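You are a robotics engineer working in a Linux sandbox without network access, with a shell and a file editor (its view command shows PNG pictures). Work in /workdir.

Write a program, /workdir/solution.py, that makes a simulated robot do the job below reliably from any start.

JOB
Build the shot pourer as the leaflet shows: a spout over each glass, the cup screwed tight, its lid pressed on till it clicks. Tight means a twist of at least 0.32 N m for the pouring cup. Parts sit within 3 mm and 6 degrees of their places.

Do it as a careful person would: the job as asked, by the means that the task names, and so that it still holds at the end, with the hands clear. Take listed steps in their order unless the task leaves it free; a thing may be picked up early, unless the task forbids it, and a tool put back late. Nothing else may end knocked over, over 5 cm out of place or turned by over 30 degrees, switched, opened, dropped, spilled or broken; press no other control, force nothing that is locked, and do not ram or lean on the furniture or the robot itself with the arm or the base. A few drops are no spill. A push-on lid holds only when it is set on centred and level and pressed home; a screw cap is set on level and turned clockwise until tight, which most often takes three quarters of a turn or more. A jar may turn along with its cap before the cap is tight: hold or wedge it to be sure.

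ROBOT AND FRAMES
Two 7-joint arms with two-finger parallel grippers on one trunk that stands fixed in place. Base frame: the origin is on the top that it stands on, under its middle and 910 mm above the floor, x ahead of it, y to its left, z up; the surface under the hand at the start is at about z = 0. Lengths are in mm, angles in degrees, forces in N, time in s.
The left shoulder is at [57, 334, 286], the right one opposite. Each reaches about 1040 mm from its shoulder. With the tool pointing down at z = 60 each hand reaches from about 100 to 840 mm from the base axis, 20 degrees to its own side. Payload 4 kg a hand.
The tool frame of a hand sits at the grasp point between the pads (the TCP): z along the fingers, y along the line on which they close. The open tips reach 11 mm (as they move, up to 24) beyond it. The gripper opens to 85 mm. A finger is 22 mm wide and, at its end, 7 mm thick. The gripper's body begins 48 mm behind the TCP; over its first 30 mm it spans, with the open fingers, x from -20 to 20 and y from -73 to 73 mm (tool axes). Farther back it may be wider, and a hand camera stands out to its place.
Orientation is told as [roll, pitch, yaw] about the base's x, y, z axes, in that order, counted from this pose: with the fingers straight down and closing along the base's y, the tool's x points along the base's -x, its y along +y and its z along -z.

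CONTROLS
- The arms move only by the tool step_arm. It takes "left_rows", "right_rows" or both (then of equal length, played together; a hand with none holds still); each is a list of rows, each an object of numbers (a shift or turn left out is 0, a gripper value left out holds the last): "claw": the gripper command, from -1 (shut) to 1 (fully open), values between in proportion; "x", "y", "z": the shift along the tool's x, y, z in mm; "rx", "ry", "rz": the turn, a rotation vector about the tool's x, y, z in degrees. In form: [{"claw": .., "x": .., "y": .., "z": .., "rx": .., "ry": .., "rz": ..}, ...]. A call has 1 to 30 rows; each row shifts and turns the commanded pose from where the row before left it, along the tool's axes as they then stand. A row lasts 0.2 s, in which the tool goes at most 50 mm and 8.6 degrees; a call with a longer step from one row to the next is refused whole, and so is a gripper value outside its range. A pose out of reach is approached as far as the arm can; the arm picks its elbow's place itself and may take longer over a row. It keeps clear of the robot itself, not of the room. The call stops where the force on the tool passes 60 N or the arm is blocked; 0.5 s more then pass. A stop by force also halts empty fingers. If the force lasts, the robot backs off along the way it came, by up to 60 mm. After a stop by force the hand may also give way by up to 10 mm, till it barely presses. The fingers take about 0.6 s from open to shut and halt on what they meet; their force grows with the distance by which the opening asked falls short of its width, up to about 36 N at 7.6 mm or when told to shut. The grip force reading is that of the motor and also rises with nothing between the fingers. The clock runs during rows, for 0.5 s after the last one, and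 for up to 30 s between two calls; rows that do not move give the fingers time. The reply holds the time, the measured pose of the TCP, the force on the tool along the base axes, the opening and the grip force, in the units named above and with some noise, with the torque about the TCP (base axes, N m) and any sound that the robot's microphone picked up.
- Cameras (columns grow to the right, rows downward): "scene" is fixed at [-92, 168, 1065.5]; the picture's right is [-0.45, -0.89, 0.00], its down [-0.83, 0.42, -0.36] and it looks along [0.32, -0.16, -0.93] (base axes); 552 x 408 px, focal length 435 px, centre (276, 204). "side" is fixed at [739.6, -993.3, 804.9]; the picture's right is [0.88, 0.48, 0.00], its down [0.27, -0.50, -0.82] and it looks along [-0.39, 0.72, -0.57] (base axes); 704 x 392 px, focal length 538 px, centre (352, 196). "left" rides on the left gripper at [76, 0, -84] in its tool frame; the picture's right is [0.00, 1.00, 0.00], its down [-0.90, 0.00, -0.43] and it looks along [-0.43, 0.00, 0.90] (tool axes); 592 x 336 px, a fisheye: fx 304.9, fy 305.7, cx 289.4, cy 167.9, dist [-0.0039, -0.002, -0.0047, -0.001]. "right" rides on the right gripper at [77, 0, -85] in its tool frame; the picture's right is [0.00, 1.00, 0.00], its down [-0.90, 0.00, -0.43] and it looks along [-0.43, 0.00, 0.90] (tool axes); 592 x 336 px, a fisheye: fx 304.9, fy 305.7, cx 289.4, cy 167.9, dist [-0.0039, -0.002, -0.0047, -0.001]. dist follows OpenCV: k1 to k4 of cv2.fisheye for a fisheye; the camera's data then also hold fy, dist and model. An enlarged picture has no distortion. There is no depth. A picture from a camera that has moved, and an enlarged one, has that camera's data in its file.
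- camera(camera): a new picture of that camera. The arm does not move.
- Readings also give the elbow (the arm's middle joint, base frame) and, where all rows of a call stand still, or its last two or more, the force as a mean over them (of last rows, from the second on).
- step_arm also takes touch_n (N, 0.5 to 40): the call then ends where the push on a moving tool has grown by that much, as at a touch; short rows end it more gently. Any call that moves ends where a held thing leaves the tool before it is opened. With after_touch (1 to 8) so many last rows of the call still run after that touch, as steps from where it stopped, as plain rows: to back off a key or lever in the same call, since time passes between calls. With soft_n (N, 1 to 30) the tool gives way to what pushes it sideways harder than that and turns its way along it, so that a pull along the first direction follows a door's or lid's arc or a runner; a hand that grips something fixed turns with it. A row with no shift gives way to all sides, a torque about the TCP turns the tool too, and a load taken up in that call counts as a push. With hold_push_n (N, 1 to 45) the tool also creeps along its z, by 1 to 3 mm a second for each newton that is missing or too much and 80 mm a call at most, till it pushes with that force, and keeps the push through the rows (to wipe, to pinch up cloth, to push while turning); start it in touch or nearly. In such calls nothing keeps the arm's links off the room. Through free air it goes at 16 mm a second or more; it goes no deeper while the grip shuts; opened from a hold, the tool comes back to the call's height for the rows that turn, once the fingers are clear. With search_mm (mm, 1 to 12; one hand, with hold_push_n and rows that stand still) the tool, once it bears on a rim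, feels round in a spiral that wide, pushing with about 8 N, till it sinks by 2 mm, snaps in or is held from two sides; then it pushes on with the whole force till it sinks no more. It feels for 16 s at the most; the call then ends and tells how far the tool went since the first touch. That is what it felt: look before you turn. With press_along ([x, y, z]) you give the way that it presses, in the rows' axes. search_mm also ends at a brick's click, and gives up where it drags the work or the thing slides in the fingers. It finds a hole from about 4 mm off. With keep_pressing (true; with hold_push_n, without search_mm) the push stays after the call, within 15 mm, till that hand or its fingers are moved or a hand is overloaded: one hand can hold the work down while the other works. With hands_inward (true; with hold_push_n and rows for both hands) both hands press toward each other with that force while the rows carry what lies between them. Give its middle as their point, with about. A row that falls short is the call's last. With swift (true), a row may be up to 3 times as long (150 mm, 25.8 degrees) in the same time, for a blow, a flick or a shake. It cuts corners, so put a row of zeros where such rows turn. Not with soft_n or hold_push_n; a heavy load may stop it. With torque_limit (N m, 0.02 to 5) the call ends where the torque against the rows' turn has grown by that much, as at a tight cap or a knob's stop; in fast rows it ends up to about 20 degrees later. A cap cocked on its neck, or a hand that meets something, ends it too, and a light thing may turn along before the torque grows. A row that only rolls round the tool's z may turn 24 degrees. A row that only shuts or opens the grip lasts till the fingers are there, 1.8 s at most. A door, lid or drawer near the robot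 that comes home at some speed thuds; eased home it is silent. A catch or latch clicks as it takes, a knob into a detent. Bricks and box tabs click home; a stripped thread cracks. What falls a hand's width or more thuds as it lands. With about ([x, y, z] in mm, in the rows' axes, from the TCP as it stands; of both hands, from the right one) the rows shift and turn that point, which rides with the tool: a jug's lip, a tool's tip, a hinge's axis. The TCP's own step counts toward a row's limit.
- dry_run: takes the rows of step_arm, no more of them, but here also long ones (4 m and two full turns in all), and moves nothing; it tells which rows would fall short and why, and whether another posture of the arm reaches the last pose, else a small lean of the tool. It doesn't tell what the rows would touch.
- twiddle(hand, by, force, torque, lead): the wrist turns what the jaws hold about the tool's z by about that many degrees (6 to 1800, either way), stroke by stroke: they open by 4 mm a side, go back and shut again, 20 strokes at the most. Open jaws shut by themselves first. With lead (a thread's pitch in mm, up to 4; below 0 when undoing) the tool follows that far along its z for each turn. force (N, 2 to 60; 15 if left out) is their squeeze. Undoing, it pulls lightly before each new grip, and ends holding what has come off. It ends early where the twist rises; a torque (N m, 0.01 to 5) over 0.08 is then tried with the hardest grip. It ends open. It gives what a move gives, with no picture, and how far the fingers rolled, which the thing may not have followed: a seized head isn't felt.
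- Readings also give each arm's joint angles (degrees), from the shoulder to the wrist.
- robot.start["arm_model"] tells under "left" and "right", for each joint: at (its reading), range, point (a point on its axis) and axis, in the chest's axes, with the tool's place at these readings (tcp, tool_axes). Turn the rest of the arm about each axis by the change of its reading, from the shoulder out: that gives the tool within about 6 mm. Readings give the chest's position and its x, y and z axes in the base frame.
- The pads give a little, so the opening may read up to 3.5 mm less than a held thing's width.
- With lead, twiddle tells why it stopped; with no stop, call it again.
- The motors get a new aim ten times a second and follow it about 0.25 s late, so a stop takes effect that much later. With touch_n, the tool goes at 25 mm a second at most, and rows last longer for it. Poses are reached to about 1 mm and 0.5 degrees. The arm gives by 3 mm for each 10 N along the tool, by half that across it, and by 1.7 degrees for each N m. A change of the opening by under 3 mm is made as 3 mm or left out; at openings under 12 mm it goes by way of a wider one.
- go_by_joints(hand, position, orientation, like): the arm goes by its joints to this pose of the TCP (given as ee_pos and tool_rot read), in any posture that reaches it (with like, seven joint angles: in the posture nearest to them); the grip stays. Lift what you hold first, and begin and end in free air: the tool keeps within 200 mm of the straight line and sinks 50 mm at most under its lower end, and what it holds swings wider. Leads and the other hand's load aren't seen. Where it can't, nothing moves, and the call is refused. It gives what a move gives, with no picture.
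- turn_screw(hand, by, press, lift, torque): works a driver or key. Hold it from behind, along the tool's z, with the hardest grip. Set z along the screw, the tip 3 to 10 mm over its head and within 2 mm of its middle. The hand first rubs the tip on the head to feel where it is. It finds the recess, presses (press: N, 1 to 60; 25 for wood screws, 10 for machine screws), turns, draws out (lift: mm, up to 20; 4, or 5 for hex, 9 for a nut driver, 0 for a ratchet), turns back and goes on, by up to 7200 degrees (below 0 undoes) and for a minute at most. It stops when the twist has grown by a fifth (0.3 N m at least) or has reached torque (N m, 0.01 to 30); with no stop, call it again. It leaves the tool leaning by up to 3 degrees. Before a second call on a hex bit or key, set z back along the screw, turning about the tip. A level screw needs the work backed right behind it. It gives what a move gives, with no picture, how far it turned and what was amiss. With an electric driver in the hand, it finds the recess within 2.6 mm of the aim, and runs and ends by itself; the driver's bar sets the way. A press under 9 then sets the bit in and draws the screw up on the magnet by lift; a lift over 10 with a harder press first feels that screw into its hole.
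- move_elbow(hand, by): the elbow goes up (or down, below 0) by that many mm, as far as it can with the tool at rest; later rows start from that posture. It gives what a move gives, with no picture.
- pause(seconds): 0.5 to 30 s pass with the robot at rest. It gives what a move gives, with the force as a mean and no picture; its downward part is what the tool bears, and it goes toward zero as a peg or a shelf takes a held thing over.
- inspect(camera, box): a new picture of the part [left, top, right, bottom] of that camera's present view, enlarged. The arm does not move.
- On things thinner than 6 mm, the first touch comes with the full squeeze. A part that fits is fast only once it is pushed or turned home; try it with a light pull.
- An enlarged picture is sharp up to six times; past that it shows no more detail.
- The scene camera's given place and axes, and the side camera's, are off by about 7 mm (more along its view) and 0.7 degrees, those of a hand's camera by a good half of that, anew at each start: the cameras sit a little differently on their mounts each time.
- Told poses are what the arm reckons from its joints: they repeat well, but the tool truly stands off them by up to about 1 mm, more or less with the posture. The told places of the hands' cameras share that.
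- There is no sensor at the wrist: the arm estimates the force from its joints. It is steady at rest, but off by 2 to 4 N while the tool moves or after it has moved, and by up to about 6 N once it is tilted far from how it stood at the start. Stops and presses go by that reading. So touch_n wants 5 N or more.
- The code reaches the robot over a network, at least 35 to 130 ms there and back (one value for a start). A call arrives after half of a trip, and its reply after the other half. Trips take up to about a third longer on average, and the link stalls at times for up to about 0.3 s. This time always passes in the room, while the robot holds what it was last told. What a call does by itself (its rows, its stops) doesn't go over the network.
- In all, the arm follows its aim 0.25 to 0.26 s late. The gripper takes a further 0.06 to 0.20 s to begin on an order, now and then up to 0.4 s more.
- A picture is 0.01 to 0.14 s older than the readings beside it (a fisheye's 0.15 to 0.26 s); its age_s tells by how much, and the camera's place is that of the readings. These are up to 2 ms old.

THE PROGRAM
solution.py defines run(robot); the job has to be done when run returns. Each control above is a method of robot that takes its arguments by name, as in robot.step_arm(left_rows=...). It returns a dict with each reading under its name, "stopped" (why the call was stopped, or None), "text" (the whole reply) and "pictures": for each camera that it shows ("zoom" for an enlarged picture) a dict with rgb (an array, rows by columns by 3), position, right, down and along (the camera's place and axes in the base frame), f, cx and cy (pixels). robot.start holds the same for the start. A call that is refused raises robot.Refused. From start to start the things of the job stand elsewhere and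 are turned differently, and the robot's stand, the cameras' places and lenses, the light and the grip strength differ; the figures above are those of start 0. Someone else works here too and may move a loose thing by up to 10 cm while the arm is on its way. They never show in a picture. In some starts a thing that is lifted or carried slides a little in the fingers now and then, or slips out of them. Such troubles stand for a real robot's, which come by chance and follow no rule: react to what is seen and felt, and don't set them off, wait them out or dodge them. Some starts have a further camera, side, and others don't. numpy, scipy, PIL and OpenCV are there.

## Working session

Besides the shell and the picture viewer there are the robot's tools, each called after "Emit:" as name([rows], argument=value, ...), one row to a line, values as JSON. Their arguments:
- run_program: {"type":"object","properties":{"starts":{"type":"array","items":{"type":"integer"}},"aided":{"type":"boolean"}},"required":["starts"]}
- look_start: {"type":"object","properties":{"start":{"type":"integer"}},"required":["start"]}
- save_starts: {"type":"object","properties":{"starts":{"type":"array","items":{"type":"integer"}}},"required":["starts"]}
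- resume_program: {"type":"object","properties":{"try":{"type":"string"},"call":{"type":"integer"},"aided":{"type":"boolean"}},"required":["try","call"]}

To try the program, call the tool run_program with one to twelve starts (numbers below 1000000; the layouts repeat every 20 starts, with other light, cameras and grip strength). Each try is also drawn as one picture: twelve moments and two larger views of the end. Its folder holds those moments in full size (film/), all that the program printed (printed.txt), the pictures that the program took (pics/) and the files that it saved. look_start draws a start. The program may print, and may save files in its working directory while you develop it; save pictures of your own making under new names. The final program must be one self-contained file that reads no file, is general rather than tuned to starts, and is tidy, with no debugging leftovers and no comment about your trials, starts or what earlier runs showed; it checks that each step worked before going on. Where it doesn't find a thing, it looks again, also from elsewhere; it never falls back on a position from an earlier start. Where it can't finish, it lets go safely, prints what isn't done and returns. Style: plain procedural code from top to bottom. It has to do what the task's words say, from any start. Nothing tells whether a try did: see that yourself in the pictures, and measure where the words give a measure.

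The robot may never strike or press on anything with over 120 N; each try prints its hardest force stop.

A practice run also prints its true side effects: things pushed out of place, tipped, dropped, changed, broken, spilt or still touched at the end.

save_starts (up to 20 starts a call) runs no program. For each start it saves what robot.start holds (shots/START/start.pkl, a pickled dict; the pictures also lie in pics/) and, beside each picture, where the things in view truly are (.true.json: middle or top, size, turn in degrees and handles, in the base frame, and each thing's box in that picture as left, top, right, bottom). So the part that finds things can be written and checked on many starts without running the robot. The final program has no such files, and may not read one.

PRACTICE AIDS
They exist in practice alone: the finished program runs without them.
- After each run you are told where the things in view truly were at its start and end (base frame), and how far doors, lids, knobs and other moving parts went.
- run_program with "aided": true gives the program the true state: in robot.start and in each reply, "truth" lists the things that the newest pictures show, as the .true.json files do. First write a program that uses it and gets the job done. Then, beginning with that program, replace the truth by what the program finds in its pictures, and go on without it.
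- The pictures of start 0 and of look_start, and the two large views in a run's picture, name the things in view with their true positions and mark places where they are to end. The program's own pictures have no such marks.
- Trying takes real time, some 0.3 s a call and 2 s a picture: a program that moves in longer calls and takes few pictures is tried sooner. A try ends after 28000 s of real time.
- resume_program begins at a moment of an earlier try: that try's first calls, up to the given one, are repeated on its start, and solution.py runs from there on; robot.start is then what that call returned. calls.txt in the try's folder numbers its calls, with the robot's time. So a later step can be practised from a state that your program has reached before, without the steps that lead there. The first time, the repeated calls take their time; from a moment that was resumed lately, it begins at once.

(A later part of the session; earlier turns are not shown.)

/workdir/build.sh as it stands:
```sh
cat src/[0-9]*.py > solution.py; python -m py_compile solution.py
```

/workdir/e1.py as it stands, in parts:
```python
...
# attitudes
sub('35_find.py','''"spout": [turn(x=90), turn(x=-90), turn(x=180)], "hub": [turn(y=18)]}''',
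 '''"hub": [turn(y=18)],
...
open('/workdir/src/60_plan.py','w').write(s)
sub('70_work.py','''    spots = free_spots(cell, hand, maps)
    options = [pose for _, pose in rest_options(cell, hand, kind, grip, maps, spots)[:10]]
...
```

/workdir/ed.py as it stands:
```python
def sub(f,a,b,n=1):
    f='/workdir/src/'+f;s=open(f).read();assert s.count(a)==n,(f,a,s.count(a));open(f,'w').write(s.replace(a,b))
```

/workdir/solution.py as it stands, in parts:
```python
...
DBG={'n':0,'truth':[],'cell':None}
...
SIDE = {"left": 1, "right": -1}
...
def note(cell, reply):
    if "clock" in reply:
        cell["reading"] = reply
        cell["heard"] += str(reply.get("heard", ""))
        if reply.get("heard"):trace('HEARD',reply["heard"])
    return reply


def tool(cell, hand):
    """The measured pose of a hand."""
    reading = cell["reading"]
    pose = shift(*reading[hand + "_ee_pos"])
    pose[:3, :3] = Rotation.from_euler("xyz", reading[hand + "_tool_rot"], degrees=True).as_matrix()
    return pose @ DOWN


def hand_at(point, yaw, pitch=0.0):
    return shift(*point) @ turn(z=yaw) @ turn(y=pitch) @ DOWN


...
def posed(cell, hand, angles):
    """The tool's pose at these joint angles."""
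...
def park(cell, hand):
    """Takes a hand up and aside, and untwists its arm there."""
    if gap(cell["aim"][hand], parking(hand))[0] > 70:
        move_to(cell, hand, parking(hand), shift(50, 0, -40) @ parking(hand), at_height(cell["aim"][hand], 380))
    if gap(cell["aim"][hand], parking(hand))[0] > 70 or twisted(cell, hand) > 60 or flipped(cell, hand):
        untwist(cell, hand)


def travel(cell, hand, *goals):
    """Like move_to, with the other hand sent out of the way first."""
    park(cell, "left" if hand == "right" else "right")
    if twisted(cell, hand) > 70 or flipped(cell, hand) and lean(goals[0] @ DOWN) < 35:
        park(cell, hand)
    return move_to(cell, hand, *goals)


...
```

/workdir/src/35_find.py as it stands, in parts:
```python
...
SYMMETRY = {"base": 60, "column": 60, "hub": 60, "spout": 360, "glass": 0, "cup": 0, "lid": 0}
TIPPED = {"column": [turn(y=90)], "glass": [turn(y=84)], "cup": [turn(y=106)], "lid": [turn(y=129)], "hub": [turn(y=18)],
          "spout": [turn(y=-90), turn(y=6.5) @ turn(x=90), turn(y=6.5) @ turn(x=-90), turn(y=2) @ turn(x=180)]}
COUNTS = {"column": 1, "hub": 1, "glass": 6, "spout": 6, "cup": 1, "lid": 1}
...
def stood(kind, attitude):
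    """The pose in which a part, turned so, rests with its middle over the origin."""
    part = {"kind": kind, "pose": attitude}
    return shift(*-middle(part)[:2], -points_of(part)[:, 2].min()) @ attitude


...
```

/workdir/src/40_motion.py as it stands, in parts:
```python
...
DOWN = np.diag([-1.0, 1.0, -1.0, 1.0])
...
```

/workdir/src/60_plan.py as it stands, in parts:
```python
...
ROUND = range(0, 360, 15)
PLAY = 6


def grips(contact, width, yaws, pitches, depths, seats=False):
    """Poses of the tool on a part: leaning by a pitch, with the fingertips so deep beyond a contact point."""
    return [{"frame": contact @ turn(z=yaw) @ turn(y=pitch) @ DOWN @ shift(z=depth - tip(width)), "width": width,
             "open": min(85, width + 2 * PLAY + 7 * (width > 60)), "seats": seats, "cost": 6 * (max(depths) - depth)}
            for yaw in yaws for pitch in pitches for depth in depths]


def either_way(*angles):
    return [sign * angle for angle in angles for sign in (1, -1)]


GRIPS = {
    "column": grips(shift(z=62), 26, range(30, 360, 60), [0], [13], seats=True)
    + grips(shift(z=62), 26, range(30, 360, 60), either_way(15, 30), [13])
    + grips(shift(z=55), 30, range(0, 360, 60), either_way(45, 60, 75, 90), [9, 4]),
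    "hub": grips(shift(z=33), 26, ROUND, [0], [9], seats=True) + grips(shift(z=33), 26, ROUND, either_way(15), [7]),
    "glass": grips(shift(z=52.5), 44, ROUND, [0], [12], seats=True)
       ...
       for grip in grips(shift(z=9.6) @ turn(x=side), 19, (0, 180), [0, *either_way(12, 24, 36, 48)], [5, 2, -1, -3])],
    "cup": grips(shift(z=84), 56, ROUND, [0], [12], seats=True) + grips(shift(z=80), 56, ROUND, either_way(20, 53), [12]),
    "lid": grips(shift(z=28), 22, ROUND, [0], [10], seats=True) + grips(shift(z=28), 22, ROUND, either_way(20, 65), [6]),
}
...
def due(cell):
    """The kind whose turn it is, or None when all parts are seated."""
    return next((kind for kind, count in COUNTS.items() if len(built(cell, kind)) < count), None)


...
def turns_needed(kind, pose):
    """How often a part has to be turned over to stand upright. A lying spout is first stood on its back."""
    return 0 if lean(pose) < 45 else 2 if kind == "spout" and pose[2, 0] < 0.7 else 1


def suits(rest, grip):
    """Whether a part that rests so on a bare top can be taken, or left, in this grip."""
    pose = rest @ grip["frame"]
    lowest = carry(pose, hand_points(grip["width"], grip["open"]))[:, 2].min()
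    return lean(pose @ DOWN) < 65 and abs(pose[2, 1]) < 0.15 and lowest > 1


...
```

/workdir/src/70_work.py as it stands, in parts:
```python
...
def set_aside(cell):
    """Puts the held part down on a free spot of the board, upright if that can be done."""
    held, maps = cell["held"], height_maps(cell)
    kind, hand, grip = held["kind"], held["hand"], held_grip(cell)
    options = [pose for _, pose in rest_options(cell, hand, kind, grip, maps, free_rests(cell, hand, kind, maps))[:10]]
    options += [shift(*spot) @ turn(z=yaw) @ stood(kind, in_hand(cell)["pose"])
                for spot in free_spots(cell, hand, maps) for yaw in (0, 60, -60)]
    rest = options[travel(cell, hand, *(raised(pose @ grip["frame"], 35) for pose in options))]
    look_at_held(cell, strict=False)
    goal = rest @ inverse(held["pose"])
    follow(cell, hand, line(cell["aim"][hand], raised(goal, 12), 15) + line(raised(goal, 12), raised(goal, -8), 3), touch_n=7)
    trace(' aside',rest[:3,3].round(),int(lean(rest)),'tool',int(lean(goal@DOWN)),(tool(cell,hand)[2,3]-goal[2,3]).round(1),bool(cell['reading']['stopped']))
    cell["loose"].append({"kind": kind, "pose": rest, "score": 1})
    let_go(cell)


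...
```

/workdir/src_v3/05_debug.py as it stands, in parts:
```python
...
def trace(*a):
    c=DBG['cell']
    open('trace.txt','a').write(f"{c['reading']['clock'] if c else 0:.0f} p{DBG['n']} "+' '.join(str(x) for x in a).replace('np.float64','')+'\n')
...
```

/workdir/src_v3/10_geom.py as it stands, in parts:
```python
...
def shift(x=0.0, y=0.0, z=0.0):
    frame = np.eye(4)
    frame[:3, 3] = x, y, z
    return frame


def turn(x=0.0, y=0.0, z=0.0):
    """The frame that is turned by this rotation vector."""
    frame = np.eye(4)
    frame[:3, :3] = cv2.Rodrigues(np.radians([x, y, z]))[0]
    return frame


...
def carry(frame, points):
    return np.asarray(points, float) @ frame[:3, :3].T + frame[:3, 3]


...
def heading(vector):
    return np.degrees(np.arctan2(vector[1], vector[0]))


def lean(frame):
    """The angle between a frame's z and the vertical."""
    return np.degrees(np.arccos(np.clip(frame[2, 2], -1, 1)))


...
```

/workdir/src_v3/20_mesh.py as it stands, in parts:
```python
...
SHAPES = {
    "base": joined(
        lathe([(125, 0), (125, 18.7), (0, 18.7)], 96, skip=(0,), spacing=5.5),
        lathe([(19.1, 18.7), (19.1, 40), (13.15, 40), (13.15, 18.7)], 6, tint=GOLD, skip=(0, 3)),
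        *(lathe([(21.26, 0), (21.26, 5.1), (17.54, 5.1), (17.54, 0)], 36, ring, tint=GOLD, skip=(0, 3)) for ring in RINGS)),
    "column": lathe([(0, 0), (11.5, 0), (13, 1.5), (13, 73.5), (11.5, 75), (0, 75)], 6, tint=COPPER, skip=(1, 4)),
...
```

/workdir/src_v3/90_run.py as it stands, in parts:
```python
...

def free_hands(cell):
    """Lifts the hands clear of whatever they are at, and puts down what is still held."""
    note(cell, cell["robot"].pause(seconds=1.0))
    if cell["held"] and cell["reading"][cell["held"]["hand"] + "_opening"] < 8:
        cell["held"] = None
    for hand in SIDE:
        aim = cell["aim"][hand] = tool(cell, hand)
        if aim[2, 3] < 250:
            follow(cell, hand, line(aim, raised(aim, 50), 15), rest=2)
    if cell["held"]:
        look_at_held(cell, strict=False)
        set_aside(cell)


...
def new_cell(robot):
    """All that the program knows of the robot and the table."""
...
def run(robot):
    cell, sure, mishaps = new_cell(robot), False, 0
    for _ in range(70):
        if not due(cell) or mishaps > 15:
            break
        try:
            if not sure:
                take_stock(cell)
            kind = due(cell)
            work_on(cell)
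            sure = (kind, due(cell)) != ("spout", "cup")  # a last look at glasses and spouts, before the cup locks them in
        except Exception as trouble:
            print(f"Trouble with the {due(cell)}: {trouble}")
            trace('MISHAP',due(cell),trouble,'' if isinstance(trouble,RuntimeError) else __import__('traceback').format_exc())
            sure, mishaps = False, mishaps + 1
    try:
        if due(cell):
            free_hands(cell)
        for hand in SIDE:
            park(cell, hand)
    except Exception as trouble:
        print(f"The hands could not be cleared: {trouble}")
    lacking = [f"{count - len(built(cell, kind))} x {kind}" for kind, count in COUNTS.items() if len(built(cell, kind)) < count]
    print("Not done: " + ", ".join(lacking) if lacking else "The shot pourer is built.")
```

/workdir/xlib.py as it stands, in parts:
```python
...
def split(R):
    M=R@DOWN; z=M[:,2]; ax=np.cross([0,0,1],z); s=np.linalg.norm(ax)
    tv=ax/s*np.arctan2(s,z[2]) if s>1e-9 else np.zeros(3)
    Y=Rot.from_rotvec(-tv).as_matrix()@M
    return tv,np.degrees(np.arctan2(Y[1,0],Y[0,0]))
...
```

```bash
cd /workdir && sh build.sh && python -c "import solution" && sed -n '/^def turns_needed/,/^def pick_options/p' src/60_plan.py && cat > g6.py <<'EOF'
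from f1 import *
for kind in ('cup','lid','glass','column','hub','spout'):
  rests=[stood(kind,a) for a in [np.eye(4)]+TIPPED[kind]]
  for k,r in enumerate(rests):
    G=[g for g in GRIPS[kind] if suits(r,g)]
    better=[o for o in rests if turns_needed(kind,o)<turns_needed(kind,r)]
    on=[g for g in G if any(suits(o,g) for o in better)]
    print(kind,k,int(lean(r)),'suits',len(G),sorted({int(lean(r@g['frame']@DOWN)) for g in G}),'onward',sorted({(int(lean(r@g['frame']@DOWN)),int(lean(g['frame']@DOWN))) for g in on}))
for kind in ('cup','lid'):
    P=SHAPES[kind]['skin'][:,:3]
    for com in ({'cup':[20,30],'lid':[12,16]}[kind]):
        h=[(a,(carry(turn(y=a),(0,0,com))[2]-carry(turn(y=a),P)[:,2].min())) for a in range(0,181)]
        print(kind,com,[(a,round(v,1)) for i,(a,v) in enumerate(h) if all(v<=h[j][1] for j in (max(i-1,0),min(i+1,180)))])
EOF
python g6.py
```

```text
def turns_needed(kind, pose):
    """How often a part has to be turned over to stand upright. A lying spout is first stood on its back."""
    return 0 if lean(pose) < 45 else 2 if kind == "spout" and pose[2, 0] < 0.7 else 1


def suits(rest, grip):
    """Whether a part that rests so on a bare top can be taken, or left, in this grip."""
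    pose = rest @ grip["frame"]
    lowest = carry(pose, hand_points(grip["width"], grip["open"]))[:, 2].min()
    return lean(pose @ DOWN) < 65 and abs(pose[2, 1]) < 0.15 and lowest > 1


def free_rests(cell, hand, kind, maps):
    """Poses for a part on free spots of the board, as (cost, pose). If it must lie, then best where it can be turned on."""
    rests = [stood(kind, attitude) for attitude in [np.eye(4)] + [tipped for tipped in TIPPED[kind] if 45 < lean(tipped) < 120]]
    places = [shift(*spot) @ turn(z=yaw) for spot in free_spots(cell, hand, maps) for yaw in range(0, 360, 30)]
    options = [(0, place @ rests[0]) for place in places]
    for rest in rests[1:]:
        better = [other for other in rests if turns_needed(kind, other) < turns_needed(kind, rest)]
        onward = [grip for grip in GRIPS[kind] if suits(rest, grip) and any(suits(other, grip) for other in better)]
        for pose in (place @ rest for place in places):
            cost = min([200] + [effort(cell, hand, pose @ grip["frame"], grip, maps) for grip in onward])
            options.append((350 * turns_needed(kind, rest) + cost, pose))
    return options


def rest_options(cell, hand, kind, grip, maps, rests):
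    """Those of these rests in which a part in this grip can be left, as (cost, pose), the cheapest first."""
    spins, options = [turn(z=spin) for spin in range(0, 360, SYMMETRY[kind] or 15)], []
    for cost, pose in rests:
        if lean(pose) > 45:
            pose = pose @ min(spins, key=lambda spin: pose[2] @ spin @ grip["frame"][:, 2])
        if abs(pose[2] @ grip["frame"][:, 1]) < 0.3:
            options.append((cost + effort(cell, hand, pose @ grip["frame"], grip, maps), pose))
    return sorted((option for option in options if option[0] < np.inf), key=lambda option: option[0])


def pick_options(cell, hand, part, maps):
cup 0 0 suits 120 [0, 19, 20, 52, 53] onward []
cup 1 106 suits 1 [53] onward [(53, 52)]
lid 0 0 suits 72 [0, 19, 20] onward []
lid 1 129 suits 0 [] onward []
glass 0 0 suits 216 [0, 11, 12, 24, 42, 56] onward []
glass 1 84 suits 11 [0, 14, 28, 42, 60] onward [(28, 56), (42, 42), (60, 24)]
column 0 0 suits 78 [0, 14, 29, 45, 59] onward []
column 1 90 suits 12 [0, 14, 30, 45] onward [(30, 59), (45, 45)]
hub 0 0 suits 72 [0, 14, 15] onward []
hub 1 18 suits 18 [3, 5, 18, 32] onward []
spout 0 0 suits 102 [0, 7, 11, 14, 24, 29, 36, 48, 59] onward []
spout 1 90 suits 44 [0, 14, 30, 36, 42, 47, 54] onward [(30, 59), (42, 48), (54, 36)]
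spout 2 90 suits 54 [5, 6, 17, 18, 29, 30, 41, 42, 54] onward [(42, 90), (54, 90)]
spout 3 90 suits 54 [5, 6, 17, 18, 29, 30, 41, 42, 54] onward [(42, 90), (54, 90)]
spout 4 178 suits 42 [1, 22, 26, 40, 44, 52, 56] onward [(44, 138), (56, 126)]
cup 20 [(0, np.float64(20.0)), (106, np.float64(47.9)), (180, np.float64(76.0))]
cup 30 [(0, np.float64(30.0)), (106, np.float64(45.1)), (180, np.float64(66.0))]
lid 12 [(0, np.float64(12.0)), (90, np.float64(28.8)), (132, np.float64(21.8)), (180, np.float64(22.5))]
lid 16 [(0, np.float64(16.0)), (132, np.float64(19.1)), (180, np.float64(18.5))]
```

```bash
cd /workdir && cat > g7.py <<'EOF'
import glob,re,collections
N=collections.Counter();S=collections.Counter()
for d in sorted(glob.glob('runs/01[4-9]_start*')+glob.glob('runs/02*_start*')):
    try:L=open(d+'/trace.txt').read().split('\n')
    except:continue
    kind=None;o=[];n=0
    for i,l in enumerate(L):
        w=l.split()
        if len(w)<4:continue
        if w[2]=='plan':kind=w[3]
        if w[2]=='grip' and float(w[3])>8:N[kind]+=1;tg=int(w[0]);n+=1
        if 'left the tool' in l and 'MISHAP' in l:
            S[kind]+=1;o.append((kind,n,int(w[0])-tg,L[i-1].split()[2]))
    print(d[5:],n,o)
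print(N,S)
EOF
python g7.py
```

```text
014_start0 0 []
015_start0 0 []
016_start5 0 []
017_start20 26 [('glass', 6, 4, 'HEARD'), ('spout', 23, 2, 'grip'), ('spout', 26, 2, 'grip')]
017_start21 18 [('glass', 18, 1, 'grip')]
017_start22 26 []
017_start23 24 [('hub', 2, 1, 'grip')]
017_start24 23 [('spout', 14, 9, 'held')]
017_start25 25 [('column', 1, 2, 'grip'), ('spout', 19, 1, 'grip'), ('spout', 24, 1, 'grip')]
017_start26 30 []
017_start27 66 []
017_start28 0 []
017_start29 21 []
018_start16 0 []
018_start28 0 []
019_start28 18 []
019_start30 16 [('spout', 10, 6, 'HEARD')]
019_start31 20 []
019_start32 18 []
019_start33 20 []
019_start34 15 []
019_start35 67 []
019_start36 1 []
020_start43 69 [('spout', 12, 1, 'grip'), ('spout', 14, 1, 'grip'), ('spout', 18, 1, 'grip'), ('spout', 32, 2, 'grip'), ('spout', 40, 1, 'grip'), ('spout', 49, 2, 'grip'), ('spout', 63, 1, 'grip')]
020_start46 22 [('spout', 14, 4, 'held')]
020_start47 7 [('hub', 2, 1, 'grip')]
020_start50 21 [('spout', 15, 1, 'grip')]
020_start54 11 []
020_start55 70 []
020_start56 19 [('spout', 15, 1, 'grip')]
020_start57 70 [('spout', 12, 5, 'held'), ('spout', 20, 2, 'grip')]
Counter({'spout': 471, 'glass': 179, 'hub': 33, 'column': 26, 'cup': 8, 'lid': 6}) Counter({'spout': 18, 'glass': 2, 'hub': 2, 'column': 1})
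```

```bash
cd /workdir && python - <<'EOF'
from ed import sub
sub('35_find.py','''"lid": [turn(y=129)], "hub"''','''"lid": [turn(y=132), turn(y=180)],
          "hub"''')
sub('35_find.py','''"hub": [turn(y=18)],
          "spout"''','''"hub": [turn(y=18)], "spout"''')
sub('60_plan.py','''either_way(20, 53), [12]),''','''either_way(20, 45, 53, 65, 85, 106), [12]),''')
sub('60_plan.py','''grips(shift(z=28), 22, ROUND, either_way(20, 65), [6]),''','''grips(shift(z=28), 22, ROUND, either_way(20, 90), [6, 3])
    + grips(shift(z=10), 58, ROUND, [180, *either_way(156, 132)], [5]),''')
sub('60_plan.py','''    return 0 if lean(pose) < 45 else 2 if kind == "spout" and pose[2, 0] < 0.7 else 1
''','''    return 0 if lean(pose) < 45 else 1 + (pose[2, 0] < 0.7 if kind == "spout" else lean(pose) > 160)
''')
sub('60_plan.py','''    rests = [stood(kind, attitude) for attitude in [np.eye(4)] + [tipped for tipped in TIPPED[kind] if 45 < lean(tipped) < 120]]
''','''    attitudes = [np.eye(4)] + SELF_RIGHTING.get(kind, []) + [tipped for tipped in TIPPED[kind] if lean(tipped) > 45]
    rests = [stood(kind, attitude) for attitude in attitudes]
''')
sub('60_plan.py','''        if lean(pose) > 45:
            pose = pose @ min(spins''','''        if lean(pose) > 1:
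            pose = pose @ min(spins''')
sub('60_plan.py','''PLAY = 6
''','''PLAY = 6
SELF_RIGHTING = {"cup": [turn(y=20)], "lid": [turn(y=42)]}
''')
sub('70_work.py','''    cell["loose"].append({"kind": kind, "pose": rest, "score": 1})
''','''    if 1 < lean(rest) < 45:
        rest = shift(*rest[:2, 3], cell["desk"][2, 3]) @ turn(z=heading(rest[:3, 0]))
    cell["loose"].append({"kind": kind, "pose": rest, "score": 1})
''')
sub('90_run.py','''    cell, sure, mishaps = new_cell(robot), False, 0
    for _ in range(70):
        if not due(cell) or mishaps > 15:
            break
''','''    cell, sure, idle = new_cell(robot), False, 0
    for _ in range(90):
        if not due(cell) or idle > PATIENCE:
            break
        seated = len(cell["built"])
''')
sub('90_run.py','''            sure, mishaps = False, mishaps + 1
''','''            sure, idle = False, idle + 1
        idle = 0 if len(cell["built"]) > seated else idle + 1
''')
sub('90_run.py','''def free_hands(cell):''','''PATIENCE = 20  # rounds in which nothing gets seated; one that goes wrong counts twice


def free_hands(cell):''')
EOF
sh build.sh; (python f8.py cup 1 8;python f8.py lid 1 8;python f8.py lid 2 8) > v/o1.txt 2>&1 &
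(python f8.py spout 4 12;python f8.py glass 1 20) > v/o2.txt 2>&1; wait; cat v/o1.txt v/o2.txt
```

```text
[(238, -392, 60, 56), 'none']
cup 1 {(1, 'seat'): 6, (0, 'none'): 1, (2, 'seat'): 1} 11 s slowest 0.9
lid 1 {(2, 'seat'): 5, (3, 'seat'): 2, (1, 'seat'): 1} 27 s slowest 1.4
lid 2 {(2, 'seat'): 7, (3, 'seat'): 1} 40 s slowest 3.7
spout 4 {(3, 'seat'): 8, (2, 'seat'): 4} 67 s slowest 2.0
[(227, -399, 60, 59), 'none']
[(469, 102, -20, -68), 'none']
glass 1 {(2, 'seat'): 4, (1, 'seat'): 14, (0, 'none'): 2} 37 s slowest 1.0
```

```bash
cd /workdir && sh build.sh && cat >> solution.py <<'EOF'

def run(robot):
    cell=new_cell(robot);DBG['cell']=cell
    def show(n,h):
        r=cell['reading'];print(n,h,round(r['clock'],1),r[h+'_joint angles'],r[h+'_ee_pos'],r.get('stopped'))
    for h in SIDE:
        park(cell,h)
    for h,qs in (('right',[[-27,0,0,90,0,25,105],[20,5,50,90,171,-25,-47],[62,9,105,90,171,-92,-47]]),('left',[[-27,0,0,90,0,25,105],[-27,0,0,90,-170,-25,-80],[-27,0,0,90,-170,-90,-80]])):
        for q in qs:
            pose=posed(cell,h,q)@DOWN
            try:note(cell,robot.go_by_joints(hand=h,position=pose[:3,3].tolist(),orientation=Rotation.from_matrix(pose[:3,:3]).as_euler('xyz',degrees=True).tolist(),like=q))
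            except robot.Refused as e:print(e)
        cell['aim'][h]=tool(cell,h);show('flipped',h)
        travel(cell,h,hand_at((340,SIDE[h]*100,250),SIDE[h]*70));show('work',h)
        park(cell,h);show('park',h)
EOF
```

```text
(no output)
```

Emit:
run_program(starts=[0], aided=true)

```text
start 0: the program ran to its end; ended at 93 s after 25 calls; force stops 0; side effects: none; picture: runs/021_start0/film.png
truly, at the start (base frame, mm): marble base middle [339.0, 20.0, 29.0], turned -90.0 degrees; walnut column middle [530.0, 349.0, 47.0], turned 139.0 degrees; brass hub middle [304.0, 395.0, 35.0], turned -90.0 degrees; shot glass middle [172.0, 137.0, 37.0], turned 107.0 degrees; copper spout middle [169.0, 0.0, 15.0], turned 31.0 degrees; shot glass middle [279.0, 211.0, 37.0], turned 107.0 degrees; copper spout middle [290.0, -376.0, 19.0], turned -40.0 degrees; shot glass middle [407.0, 406.0, 37.0], turned -109.0 degrees; copper spout middle [179.0, -156.0, 19.0], turned -51.0 degrees; shot glass middle [533.0, 287.0, 37.0], turned -101.0 degrees; copper spout middle [194.0, -317.0, 19.0], turned 101.0 degrees; shot glass middle [355.0, 196.0, 37.0], turned -79.0 degrees; copper spout middle [294.0, -205.0, 19.0], turned -157.0 degrees; shot glass middle [455.0, 282.0, 37.0], turned -156.0 degrees; copper spout middle [368.0, -375.0, 19.0], turned -123.0 degrees; pouring cup middle [430.0, -196.0, 57.0], turned 82.0 degrees
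truly, at the end (base frame, mm): marble base middle [339.0, 20.0, 29.0], turned -90.0 degrees; walnut column middle [530.0, 349.0, 47.0], turned 139.0 degrees; brass hub middle [304.0, 395.0, 35.0], turned -90.0 degrees; shot glass middle [172.0, 137.0, 37.0], turned 107.0 degrees; copper spout middle [169.0, 0.0, 15.0], turned 31.0 degrees; shot glass middle [279.0, 211.0, 37.0], turned 107.0 degrees; copper spout middle [290.0, -376.0, 19.0], turned -40.0 degrees; shot glass middle [407.0, 406.0, 37.0], turned -109.0 degrees; copper spout middle [179.0, -156.0, 19.0], turned -51.0 degrees; shot glass middle [533.0, 287.0, 37.0], turned -101.0 degrees; copper spout middle [194.0, -317.0, 19.0], turned 101.0 degrees; shot glass middle [355.0, 196.0, 37.0], turned -79.0 degrees; copper spout middle [294.0, -205.0, 19.0], turned -157.0 degrees; shot glass middle [455.0, 282.0, 37.0], turned -156.0 degrees; copper spout middle [368.0, -375.0, 19.0], turned -123.0 degrees; pouring cup middle [430.0, -196.0, 57.0], turned 82.0 degrees
flipped right 25.7 [58.6, 11.4, 104.9, 89.9, 168.7, -92.8, -43.6] [342.2, -482.3, 403.1] None
work right 46.2 [27.3, 11.9, -14.5, 104.7, 3.5, 64.1, 66.8] [339.4, -100.4, 249.8] None
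park right 49.9 [-14.2, 0.1, 14.2, 89.4, 0.0, 90.5, 118.8] [340.3, -479.9, 399.6] None
flipped left 67.9 [-42.3, 0.4, -15.2, 89.6, -170.1, -89.9, -79.7] [316.0, 520.3, 401.7] None
work left 89.4 [14.7, 13.4, -29.8, 104.2, 7.1, 64.3, 63.0] [340.4, 99.2, 250.8] None
park left 93.1 [-28.5, 0.6, -0.3, 88.7, 0.1, 90.9, 118.3] [340.6, 480.0, 400.9] None
```

```bash
cd /workdir && sh build.sh && python -c "import solution" && rm -rf runs/00[1-689]_* runs/01[0-6]_*
```

```text
(no output)
```

Emit:
run_program(starts=[41,63,44,67,75,77,70,74], aided=true)

```text
start 41: the program ran to its end; ended at 1199 s after 823 calls; force stops 0; side effects: none; picture: runs/022_start41/film.png
truly, at the start (base frame, mm): marble base middle [339.0, 70.0, 29.0], turned -90.0 degrees; walnut column middle [485.0, 247.0, 47.0], turned -113.0 degrees; brass hub middle [304.0, 445.0, 35.0], turned -90.0 degrees; shot glass middle [178.0, 260.0, 37.0], turned 28.0 degrees; copper spout middle [175.0, -258.0, 15.0], turned -3.0 degrees; shot glass middle [269.0, 244.0, 37.0], turned -8.0 degrees; copper spout middle [157.0, -67.0, 16.0], turned 131.0 degrees; shot glass middle [332.0, 236.0, 37.0], turned 2.0 degrees; copper spout middle [150.0, 24.0, 7.0], turned -85.0 degrees; shot glass middle [335.0, 329.0, 37.0], turned -90.0 degrees; copper spout middle [209.0, -152.0, 19.0], turned -47.0 degrees; shot glass middle [416.0, 398.0, 37.0], turned 170.0 degrees; copper spout middle [288.0, -139.0, 19.0], turned 149.0 degrees; shot glass middle [499.0, 333.0, 37.0], turned -147.0 degrees; copper spout middle [294.0, -329.0, 19.0], turned -116.0 degrees; pouring cup middle [519.0, -223.0, 57.0], turned -84.0 degrees
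truly, at the end (base frame, mm): marble base middle [340.0, 70.0, 29.0], turned -90.0 degrees; walnut column middle [340.0, 70.0, 66.0], turned -89.0 degrees; brass hub middle [340.0, 70.0, 113.0], turned 31.0 degrees; shot glass middle [341.0, 168.0, 57.0], turned 27.0 degrees; copper spout middle [339.0, 138.0, 117.0], turned 92.0 degrees; shot glass middle [256.0, 120.0, 57.0], turned 50.0 degrees; copper spout middle [282.0, 34.0, 117.0], turned -149.0 degrees; shot glass middle [426.0, 118.0, 57.0], turned 60.0 degrees; copper spout middle [352.0, -259.0, 16.0], turned 120.0 degrees; shot glass middle [424.0, 19.0, 57.0], turned -1.0 degrees; copper spout middle [399.0, 105.0, 117.0], turned 31.0 degrees; shot glass middle [339.0, -30.0, 57.0], turned 50.0 degrees; copper spout middle [400.0, 37.0, 116.0], turned -29.0 degrees; shot glass middle [254.0, 21.0, 57.0], turned 4.0 degrees; copper spout middle [342.0, 1.0, 117.0], turned -89.0 degrees; pouring cup middle [519.0, -223.0, 57.0], turned -84.0 degrees
Not done: 1 x spout, 1 x cup, 1 x lid

start 63: the program ran to its end; ended at 1203 s after 772 calls; force stops 0; side effects: none; picture: runs/022_start63/film.png
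truly, at the start (base frame, mm): marble base middle [339.0, -30.0, 29.0], turned -90.0 degrees; walnut column middle [400.0, 387.0, 47.0], turned 75.0 degrees; brass hub middle [304.0, 345.0, 35.0], turned -90.0 degrees; shot glass middle [171.0, -51.0, 37.0], turned -116.0 degrees; copper spout middle [107.0, -169.0, 10.0], turned -107.0 degrees; shot glass middle [97.0, 191.0, 19.0], turned 104.0 degrees; copper spout middle [241.0, -227.0, 19.0], turned 1.0 degrees; shot glass middle [422.0, 222.0, 37.0], turned 139.0 degrees; copper spout middle [172.0, -335.0, 13.0], turned -20.0 degrees; shot glass middle [405.0, 311.0, 37.0], turned -86.0 degrees; copper spout middle [280.0, -443.0, 19.0], turned -85.0 degrees; shot glass middle [438.0, 150.0, 37.0], turned -90.0 degrees; copper spout middle [403.0, -453.0, 19.0], turned -41.0 degrees; shot glass middle [526.0, 290.0, 37.0], turned -140.0 degrees; copper spout middle [526.0, -385.0, 19.0], turned -51.0 degrees; pouring cup middle [449.0, -255.0, 57.0], turned -90.0 degrees
truly, at the end (base frame, mm): marble base middle [339.0, -30.0, 29.0], turned -90.0 degrees; walnut column middle [339.0, -30.0, 66.0], turned -29.0 degrees; brass hub middle [339.0, -30.0, 113.0], turned -29.0 degrees; shot glass middle [425.0, -78.0, 57.0], turned 4.0 degrees; copper spout middle [398.0, 6.0, 116.0], turned 31.0 degrees; shot glass middle [338.0, 68.0, 57.0], turned 54.0 degrees; copper spout middle [399.0, -63.0, 117.0], turned -29.0 degrees; shot glass middle [255.0, -78.0, 57.0], turned -42.0 degrees; copper spout middle [171.0, -335.0, 13.0], turned -20.0 degrees; shot glass middle [339.0, -127.0, 57.0], turned 95.0 degrees; copper spout middle [338.0, 39.0, 117.0], turned 90.0 degrees; shot glass middle [424.0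, 19.0, 57.0], turned 0.0 degrees; copper spout middle [341.0, -98.0, 117.0], turned -89.0 degrees; shot glass middle [254.0, 20.0, 57.0], turned -48.0 degrees; copper spout middle [279.0, 4.0, 117.0], turned 151.0 degrees; pouring cup middle [450.0, -255.0, 57.0], turned -90.0 degrees
Trouble with the glass: the left hand has no way to its work
Trouble with the spout: the left hand did not get where it was sent (stopped in row 5 (left hand): the held thing left the tool; the commanded pose is now the measured one)
Trouble with the spout: it looks different each time
Trouble with the spout: no hand can get hold of it
Trouble with the spout: it looks different each time
Trouble with the spout: no hand can get hold of it
Trouble with the spout: no hand can get hold of it
Trouble with the spout: it looks different each time
Trouble with the spout: no hand can get hold of it
Trouble with the spout: no hand can get hold of it
Not done: 1 x spout, 1 x cup, 1 x lid

start 44: the program ran to its end; ended at 1102 s after 655 calls; force stops 0; side effects: none; picture: runs/022_start44/film.png
truly, at the start (base frame, mm): marble base middle [339.0, 70.0, 29.0], turned -90.0 degrees; walnut column middle [475.0, 318.0, 47.0], turned 154.0 degrees; brass hub middle [339.0, 383.0, 35.0], turned -83.0 degrees; shot glass middle [276.0, 253.0, 37.0], turned -94.0 degrees; copper spout middle [172.0, -241.0, 16.0], turned -128.0 degrees; shot glass middle [183.0, 336.0, 37.0], turned -117.0 degrees; copper spout middle [235.0, -174.0, 19.0], turned 84.0 degrees; shot glass middle [334.0, 253.0, 37.0], turned -90.0 degrees; copper spout middle [173.0, 106.0, 19.0], turned 67.0 degrees; shot glass middle [407.0, 518.0, 37.0], turned -5.0 degrees; copper spout middle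 [130.0, -136.0, 7.0], turned 129.0 degrees; shot glass middle [414.0, 253.0, 37.0], turned -90.0 degrees; copper spout middle [430.0, -367.0, 19.0], turned 2.0 degrees; shot glass middle [480.0, 390.0, 37.0], turned -141.0 degrees; copper spout middle [322.0, -151.0, 19.0], turned -172.0 degrees; pouring cup middle [450.0, -155.0, 57.0], turned -90.0 degrees
truly, at the end (base frame, mm): marble base middle [340.0, 70.0, 29.0], turned -90.0 degrees; walnut column middle [340.0, 70.0, 66.0], turned 148.0 degrees; brass hub middle [340.0, 70.0, 113.0], turned -90.0 degrees; shot glass middle [255.0, 120.0, 57.0], turned -33.0 degrees; copper spout middle [340.0, 138.0, 118.0], turned 90.0 degrees; shot glass middle [340.0, 170.0, 57.0], turned -115.0 degrees; copper spout middle [280.0, 37.0, 118.0], turned -150.0 degrees; shot glass middle [340.0, -29.0, 57.0], turned 165.0 degrees; copper spout middle [398.0, 35.0, 118.0], turned -30.0 degrees; shot glass middle [426.0, 119.0, 57.0], turned 114.0 degrees; copper spout middle [339.0, 2.0, 118.0], turned -90.0 degrees; shot glass middle [254.0, 20.0, 57.0], turned 151.0 degrees; copper spout middle [281.0, 104.0, 118.0], turned 151.0 degrees; shot glass middle [425.0, 20.0, 57.0], turned -52.0 degrees; copper spout middle [399.0, 104.0, 118.0], turned 31.0 degrees; pouring cup middle [340.0, 70.0, 176.0], turned 134.0 degrees
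Trouble with the glass: the fingers did not close on it
The shot pourer is built.

start 67: the program ran to its end; ended at 1370 s after 868 calls; force stops 0; side effects: none; picture: runs/022_start67/film.png
truly, at the start (base frame, mm): marble base middle [331.0, -42.0, 29.0], turned 87.0 degrees; walnut column middle [346.0, 140.0, 47.0], turned 87.0 degrees; brass hub middle [341.0, 351.0, 35.0], turned 3.0 degrees; shot glass middle [230.0, 268.0, 37.0], turned 137.0 degrees; copper spout middle [145.0, -30.0, 7.0], turned 70.0 degrees; shot glass middle [97.0, 200.0, 19.0], turned -89.0 degrees; copper spout middle [200.0, -389.0, 19.0], turned 101.0 degrees; shot glass middle [427.0, 150.0, 37.0], turned -112.0 degrees; copper spout middle [258.0, -422.0, 19.0], turned 64.0 degrees; shot glass middle [334.0, 229.0, 37.0], turned -90.0 degrees; copper spout middle [145.0, -281.0, 7.0], turned 99.0 degrees; shot glass middle [520.0, 289.0, 37.0], turned 176.0 degrees; copper spout middle [347.0, -232.0, 19.0], turned -176.0 degrees; shot glass middle [467.0, 386.0, 37.0], turned 67.0 degrees; copper spout middle [332.0, -460.0, 16.0], turned -99.0 degrees; pouring cup middle [450.0, -255.0, 57.0], turned -90.0 degrees
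truly, at the end (base frame, mm): marble base middle [331.0, -42.0, 29.0], turned 87.0 degrees; walnut column middle [331.0, -42.0, 66.0], turned 27.0 degrees; brass hub middle [331.0, -41.0, 113.0], turned 28.0 degrees; shot glass middle [335.0, 57.0, 57.0], turned 135.0 degrees; copper spout middle [270.0, -73.0, 117.0], turned -152.0 degrees; shot glass middle [326.0, -140.0, 57.0], turned -164.0 degrees; copper spout middle [392.0, -10.0, 117.0], turned 28.0 degrees; shot glass middle [244.0, -86.0, 57.0], turned 66.0 degrees; copper spout middle [333.0, 27.0, 117.0], turned 88.0 degrees; shot glass middle [418.0, 4.0, 57.0], turned 28.0 degrees; copper spout middle [145.0, -281.0, 7.0], turned 99.0 degrees; shot glass middle [414.0, -94.0, 57.0], turned -83.0 degrees; copper spout middle [328.0, -110.0, 117.0], turned -92.0 degrees; shot glass middle [248.0, 12.0, 57.0], turned -116.0 degrees; copper spout middle [273.0, -5.0, 117.0], turned 148.0 degrees; pouring cup middle [450.0, -255.0, 57.0], turned -90.0 degrees
Trouble with the spout: the fingers met something on their way
Trouble with the spout: it is no longer where it was
Trouble with the spout: it looks different each time
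Trouble with the spout: no hand can get hold of it
Trouble with the spout: no hand can get hold of it
Trouble with the spout: no hand can get hold of it
Trouble with the spout: no hand can get hold of it
Trouble with the spout: no hand can get hold of it
Trouble with the spout: it looks different each time
Trouble with the spout: no hand can get hold of it
Trouble with the spout: no hand can get hold of it
Not done: 1 x spout, 1 x cup, 1 x lid

start 75: the program ran to its end; ended at 1242 s after 758 calls; force stops 0; side effects: none; picture: runs/022_start75/film.png
truly, at the start (base frame, mm): marble base middle [340.0, -30.0, 29.0], turned -90.0 degrees; walnut column middle [299.0, 246.0, 47.0], turned -83.0 degrees; brass hub middle [298.0, 409.0, 35.0], turned -173.0 degrees; shot glass middle [201.0, 170.0, 37.0], turned 42.0 degrees; copper spout middle [262.0, -324.0, 19.0], turned -104.0 degrees; shot glass middle [99.0, 100.0, 19.0], turned -80.0 degrees; copper spout middle [286.0, -235.0, 19.0], turned 103.0 degrees; shot glass middle [370.0, 241.0, 37.0], turned 135.0 degrees; copper spout middle [135.0, -72.0, 7.0], turned -117.0 degrees; shot glass middle [506.0, 225.0, 37.0], turned -1.0 degrees; copper spout middle [265.0, -426.0, 19.0], turned -104.0 degrees; shot glass middle [522.0, 323.0, 37.0], turned -161.0 degrees; copper spout middle [382.0, 119.0, 19.0], turned 177.0 degrees; shot glass middle [449.0, 376.0, 37.0], turned -71.0 degrees; copper spout middle [359.0, -365.0, 19.0], turned -19.0 degrees; pouring cup middle [450.0, -255.0, 57.0], turned -90.0 degrees
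truly, at the end (base frame, mm): marble base middle [340.0, -30.0, 29.0], turned -90.0 degrees; walnut column middle [340.0, -30.0, 66.0], turned -31.0 degrees; brass hub middle [340.0, -30.0, 113.0], turned 90.0 degrees; shot glass middle [341.0, 68.0, 57.0], turned 41.0 degrees; copper spout middle [281.0, -64.0, 118.0], turned -149.0 degrees; shot glass middle [340.0, -130.0, 57.0], turned 56.0 degrees; copper spout middle [399.0, -64.0, 118.0], turned -30.0 degrees; shot glass middle [425.0, -80.0, 57.0], turned 74.0 degrees; copper spout middle [340.0, 38.0, 118.0], turned 91.0 degrees; shot glass middle [426.0, 18.0, 57.0], turned 118.0 degrees; copper spout middle [340.0, -98.0, 118.0], turned -89.0 degrees; shot glass middle [254.0, -79.0, 57.0], turned 100.0 degrees; copper spout middle [281.0, 4.0, 118.0], turned 151.0 degrees; shot glass middle [255.0, 19.0, 57.0], turned -161.0 degrees; copper spout middle [399.0, 5.0, 118.0], turned 31.0 degrees; pouring cup middle [340.0, -30.0, 176.0], turned -104.0 degrees
Trouble with the spout: the left hand did not get where it was sent (stopped in row 5 (left hand): the held thing left the tool; the commanded pose is now the measured one)
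Trouble with the spout: the right hand did not get where it was sent (stopped in row 5 (right hand): the held thing left the tool; the commanded pose is now the measured one)
The shot pourer is built.

start 77: the program ran to its end; ended at 1058 s after 666 calls; force stops 0; side effects: none; picture: runs/022_start77/film.png
truly, at the start (base frame, mm): marble base middle [339.0, 20.0, 29.0], turned -90.0 degrees; walnut column middle [533.0, 362.0, 47.0], turned -135.0 degrees; brass hub middle [370.0, 489.0, 30.0], turned -24.0 degrees; shot glass middle [37.0, 137.0, 28.0], turned -2.0 degrees; copper spout middle [154.0, -83.0, 10.0], turned 89.0 degrees; shot glass middle [228.0, 336.0, 37.0], turned -165.0 degrees; copper spout middle [201.0, -376.0, 19.0], turned -118.0 degrees; shot glass middle [335.0, 203.0, 37.0], turned -90.0 degrees; copper spout middle [147.0, 44.0, 7.0], turned -88.0 degrees; shot glass middle [420.0, 312.0, 37.0], turned 138.0 degrees; copper spout middle [163.0, -177.0, 15.0], turned -62.0 degrees; shot glass middle [344.0, 355.0, 37.0], turned 4.0 degrees; copper spout middle [338.0, -211.0, 19.0], turned -32.0 degrees; shot glass middle [477.0, 242.0, 37.0], turned 173.0 degrees; copper spout middle [333.0, -420.0, 16.0], turned -128.0 degrees; pouring cup middle [449.0, -205.0, 57.0], turned -90.0 degrees
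truly, at the end (base frame, mm): marble base middle [340.0, 20.0, 29.0], turned -90.0 degrees; walnut column middle [340.0, 20.0, 66.0], turned -151.0 degrees; brass hub middle [340.0, 20.0, 113.0], turned -90.0 degrees; shot glass middle [256.0, 70.0, 57.0], turned 58.0 degrees; copper spout middle [340.0, 87.0, 118.0], turned 90.0 degrees; shot glass middle [341.0, 119.0, 57.0], turned 135.0 degrees; copper spout middle [399.0, -14.0, 118.0], turned -30.0 degrees; shot glass middle [426.0, 68.0, 57.0], turned 90.0 degrees; copper spout middle [281.0, 53.0, 118.0], turned 150.0 degrees; shot glass middle [425.0, -30.0, 57.0], turned -117.0 degrees; copper spout middle [399.0, 54.0, 118.0], turned 30.0 degrees; shot glass middle [339.0, -80.0, 57.0], turned -56.0 degrees; copper spout middle [340.0, -49.0, 118.0], turned -90.0 degrees; shot glass middle [255.0, -29.0, 57.0], turned -8.0 degrees; copper spout middle [281.0, -14.0, 118.0], turned -150.0 degrees; pouring cup middle [340.0, 19.0, 176.0], turned -163.0 degrees
The shot pourer is built.

start 70: the program ran to its end; ended at 1350 s after 864 calls; force stops 0; side effects: none; picture: runs/022_start70/film.png
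truly, at the start (base frame, mm): marble base middle [340.0, -80.0, 29.0], turned -90.0 degrees; walnut column middle [429.0, 220.0, 47.0], turned 151.0 degrees; brass hub middle [304.0, 335.0, 35.0], turned -67.0 degrees; shot glass middle [206.0, 81.0, 37.0], turned -91.0 degrees; copper spout middle [256.0, -494.0, 19.0], turned -96.0 degrees; shot glass middle [246.0, 140.0, 37.0], turned 85.0 degrees; copper spout middle [172.0, -286.0, 15.0], turned 30.0 degrees; shot glass middle [334.0, 103.0, 37.0], turned -90.0 degrees; copper spout middle [169.0, -424.0, 16.0], turned 148.0 degrees; shot glass middle [363.0, 194.0, 37.0], turned 75.0 degrees; copper spout middle [307.0, -276.0, 19.0], turned 10.0 degrees; shot glass middle [442.0, 108.0, 37.0], turned -42.0 degrees; copper spout middle [492.0, -85.0, 19.0], turned 88.0 degrees; shot glass middle [513.0, 221.0, 37.0], turned 62.0 degrees; copper spout middle [319.0, -500.0, 19.0], turned -44.0 degrees; pouring cup middle [450.0, -305.0, 57.0], turned -90.0 degrees
truly, at the end (base frame, mm): marble base middle [340.0, -80.0, 29.0], turned -90.0 degrees; walnut column middle [340.0, -80.0, 66.0], turned 88.0 degrees; brass hub middle [340.0, -80.0, 113.0], turned 90.0 degrees; shot glass middle [341.0, -179.0, 57.0], turned 11.0 degrees; copper spout middle [339.0, -148.0, 118.0], turned -90.0 degrees; shot glass middle [340.0, 17.0, 57.0], turned -5.0 degrees; copper spout middle [281.0, -114.0, 118.0], turned -149.0 degrees; shot glass middle [255.0, -31.0, 57.0], turned 29.0 degrees; copper spout middle [399.0, -46.0, 118.0], turned 30.0 degrees; shot glass middle [425.0, -130.0, 57.0], turned 134.0 degrees; copper spout middle [281.0, -46.0, 118.0], turned 151.0 degrees; shot glass middle [425.0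, -32.0, 57.0], turned -57.0 degrees; copper spout middle [340.0, -12.0, 118.0], turned 91.0 degrees; shot glass middle [254.0, -130.0, 57.0], turned -58.0 degrees; copper spout middle [399.0, -115.0, 118.0], turned -30.0 degrees; pouring cup middle [340.0, -80.0, 176.0], turned -33.0 degrees
Trouble with the glass: the left hand did not get where it was sent (stopped in row 6 (left hand): the held thing left the tool; the commanded pose is now the measured one)
Trouble with the spout: the right hand did not get where it was sent (stopped in row 6 (right hand): the held thing left the tool; the commanded pose is now the measured one)
Trouble with the spout: the right hand did not get where it was sent (stopped in row 4 (right hand): the held thing left the tool; the commanded pose is now the measured one)
The shot pourer is built.

start 74: the program ran to its end; ended at 1115 s after 678 calls; force stops 0; side effects: none; picture: runs/022_start74/film.png
truly, at the start (base frame, mm): marble base middle [356.0, -73.0, 29.0], turned 98.0 degrees; walnut column middle [405.0, 250.0, 47.0], turned -120.0 degrees; brass hub middle [389.0, 351.0, 35.0], turned 6.0 degrees; shot glass middle [270.0, 225.0, 37.0], turned 117.0 degrees; copper spout middle [168.0, -202.0, 16.0], turned -143.0 degrees; shot glass middle [98.0, 100.0, 19.0], turned 84.0 degrees; copper spout middle [202.0, -458.0, 19.0], turned -123.0 degrees; shot glass middle [342.0, 144.0, 37.0], turned 8.0 degrees; copper spout middle [148.0, -328.0, 15.0], turned 130.0 degrees; shot glass middle [510.0, 263.0, 37.0], turned 130.0 degrees; copper spout middle [292.0, -327.0, 19.0], turned -60.0 degrees; shot glass middle [452.0, 127.0, 37.0], turned -163.0 degrees; copper spout middle [441.0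, -449.0, 19.0], turned -146.0 degrees; shot glass middle [541.0, 173.0, 37.0], turned 69.0 degrees; copper spout middle [347.0, -384.0, 19.0], turned -90.0 degrees; pouring cup middle [450.0, -305.0, 57.0], turned -90.0 degrees
truly, at the end (base frame, mm): marble base middle [356.0, -73.0, 29.0], turned 98.0 degrees; walnut column middle [356.0, -73.0, 66.0], turned -144.0 degrees; brass hub middle [356.0, -73.0, 113.0], turned 37.0 degrees; shot glass middle [342.0, 25.0, 57.0], turned 125.0 degrees; copper spout middle [419.0, -99.0, 118.0], turned -23.0 degrees; shot glass middle [370.0, -169.0, 57.0], turned 118.0 degrees; copper spout middle [348.0, -5.0, 118.0], turned 97.0 degrees; shot glass middle [266.0, -34.0, 57.0], turned 122.0 degrees; copper spout middle [302.0, -114.0, 118.0], turned -142.0 degrees; shot glass middle [448.0, -108.0, 57.0], turned -118.0 degrees; copper spout middle [411.0, -32.0, 118.0], turned 38.0 degrees; shot glass middle [434.0, -11.0, 57.0], turned -50.0 degrees; copper spout middle [364.0, -140.0, 118.0], turned -83.0 degrees; shot glass middle [278.0, -133.0, 57.0], turned 14.0 degrees; copper spout middle [293.0, -46.0, 118.0], turned 158.0 degrees; pouring cup middle [356.0, -73.0, 176.0], turned 127.0 degrees
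Trouble with the spout: the fingers met something on their way
The shot pourer is built.
```

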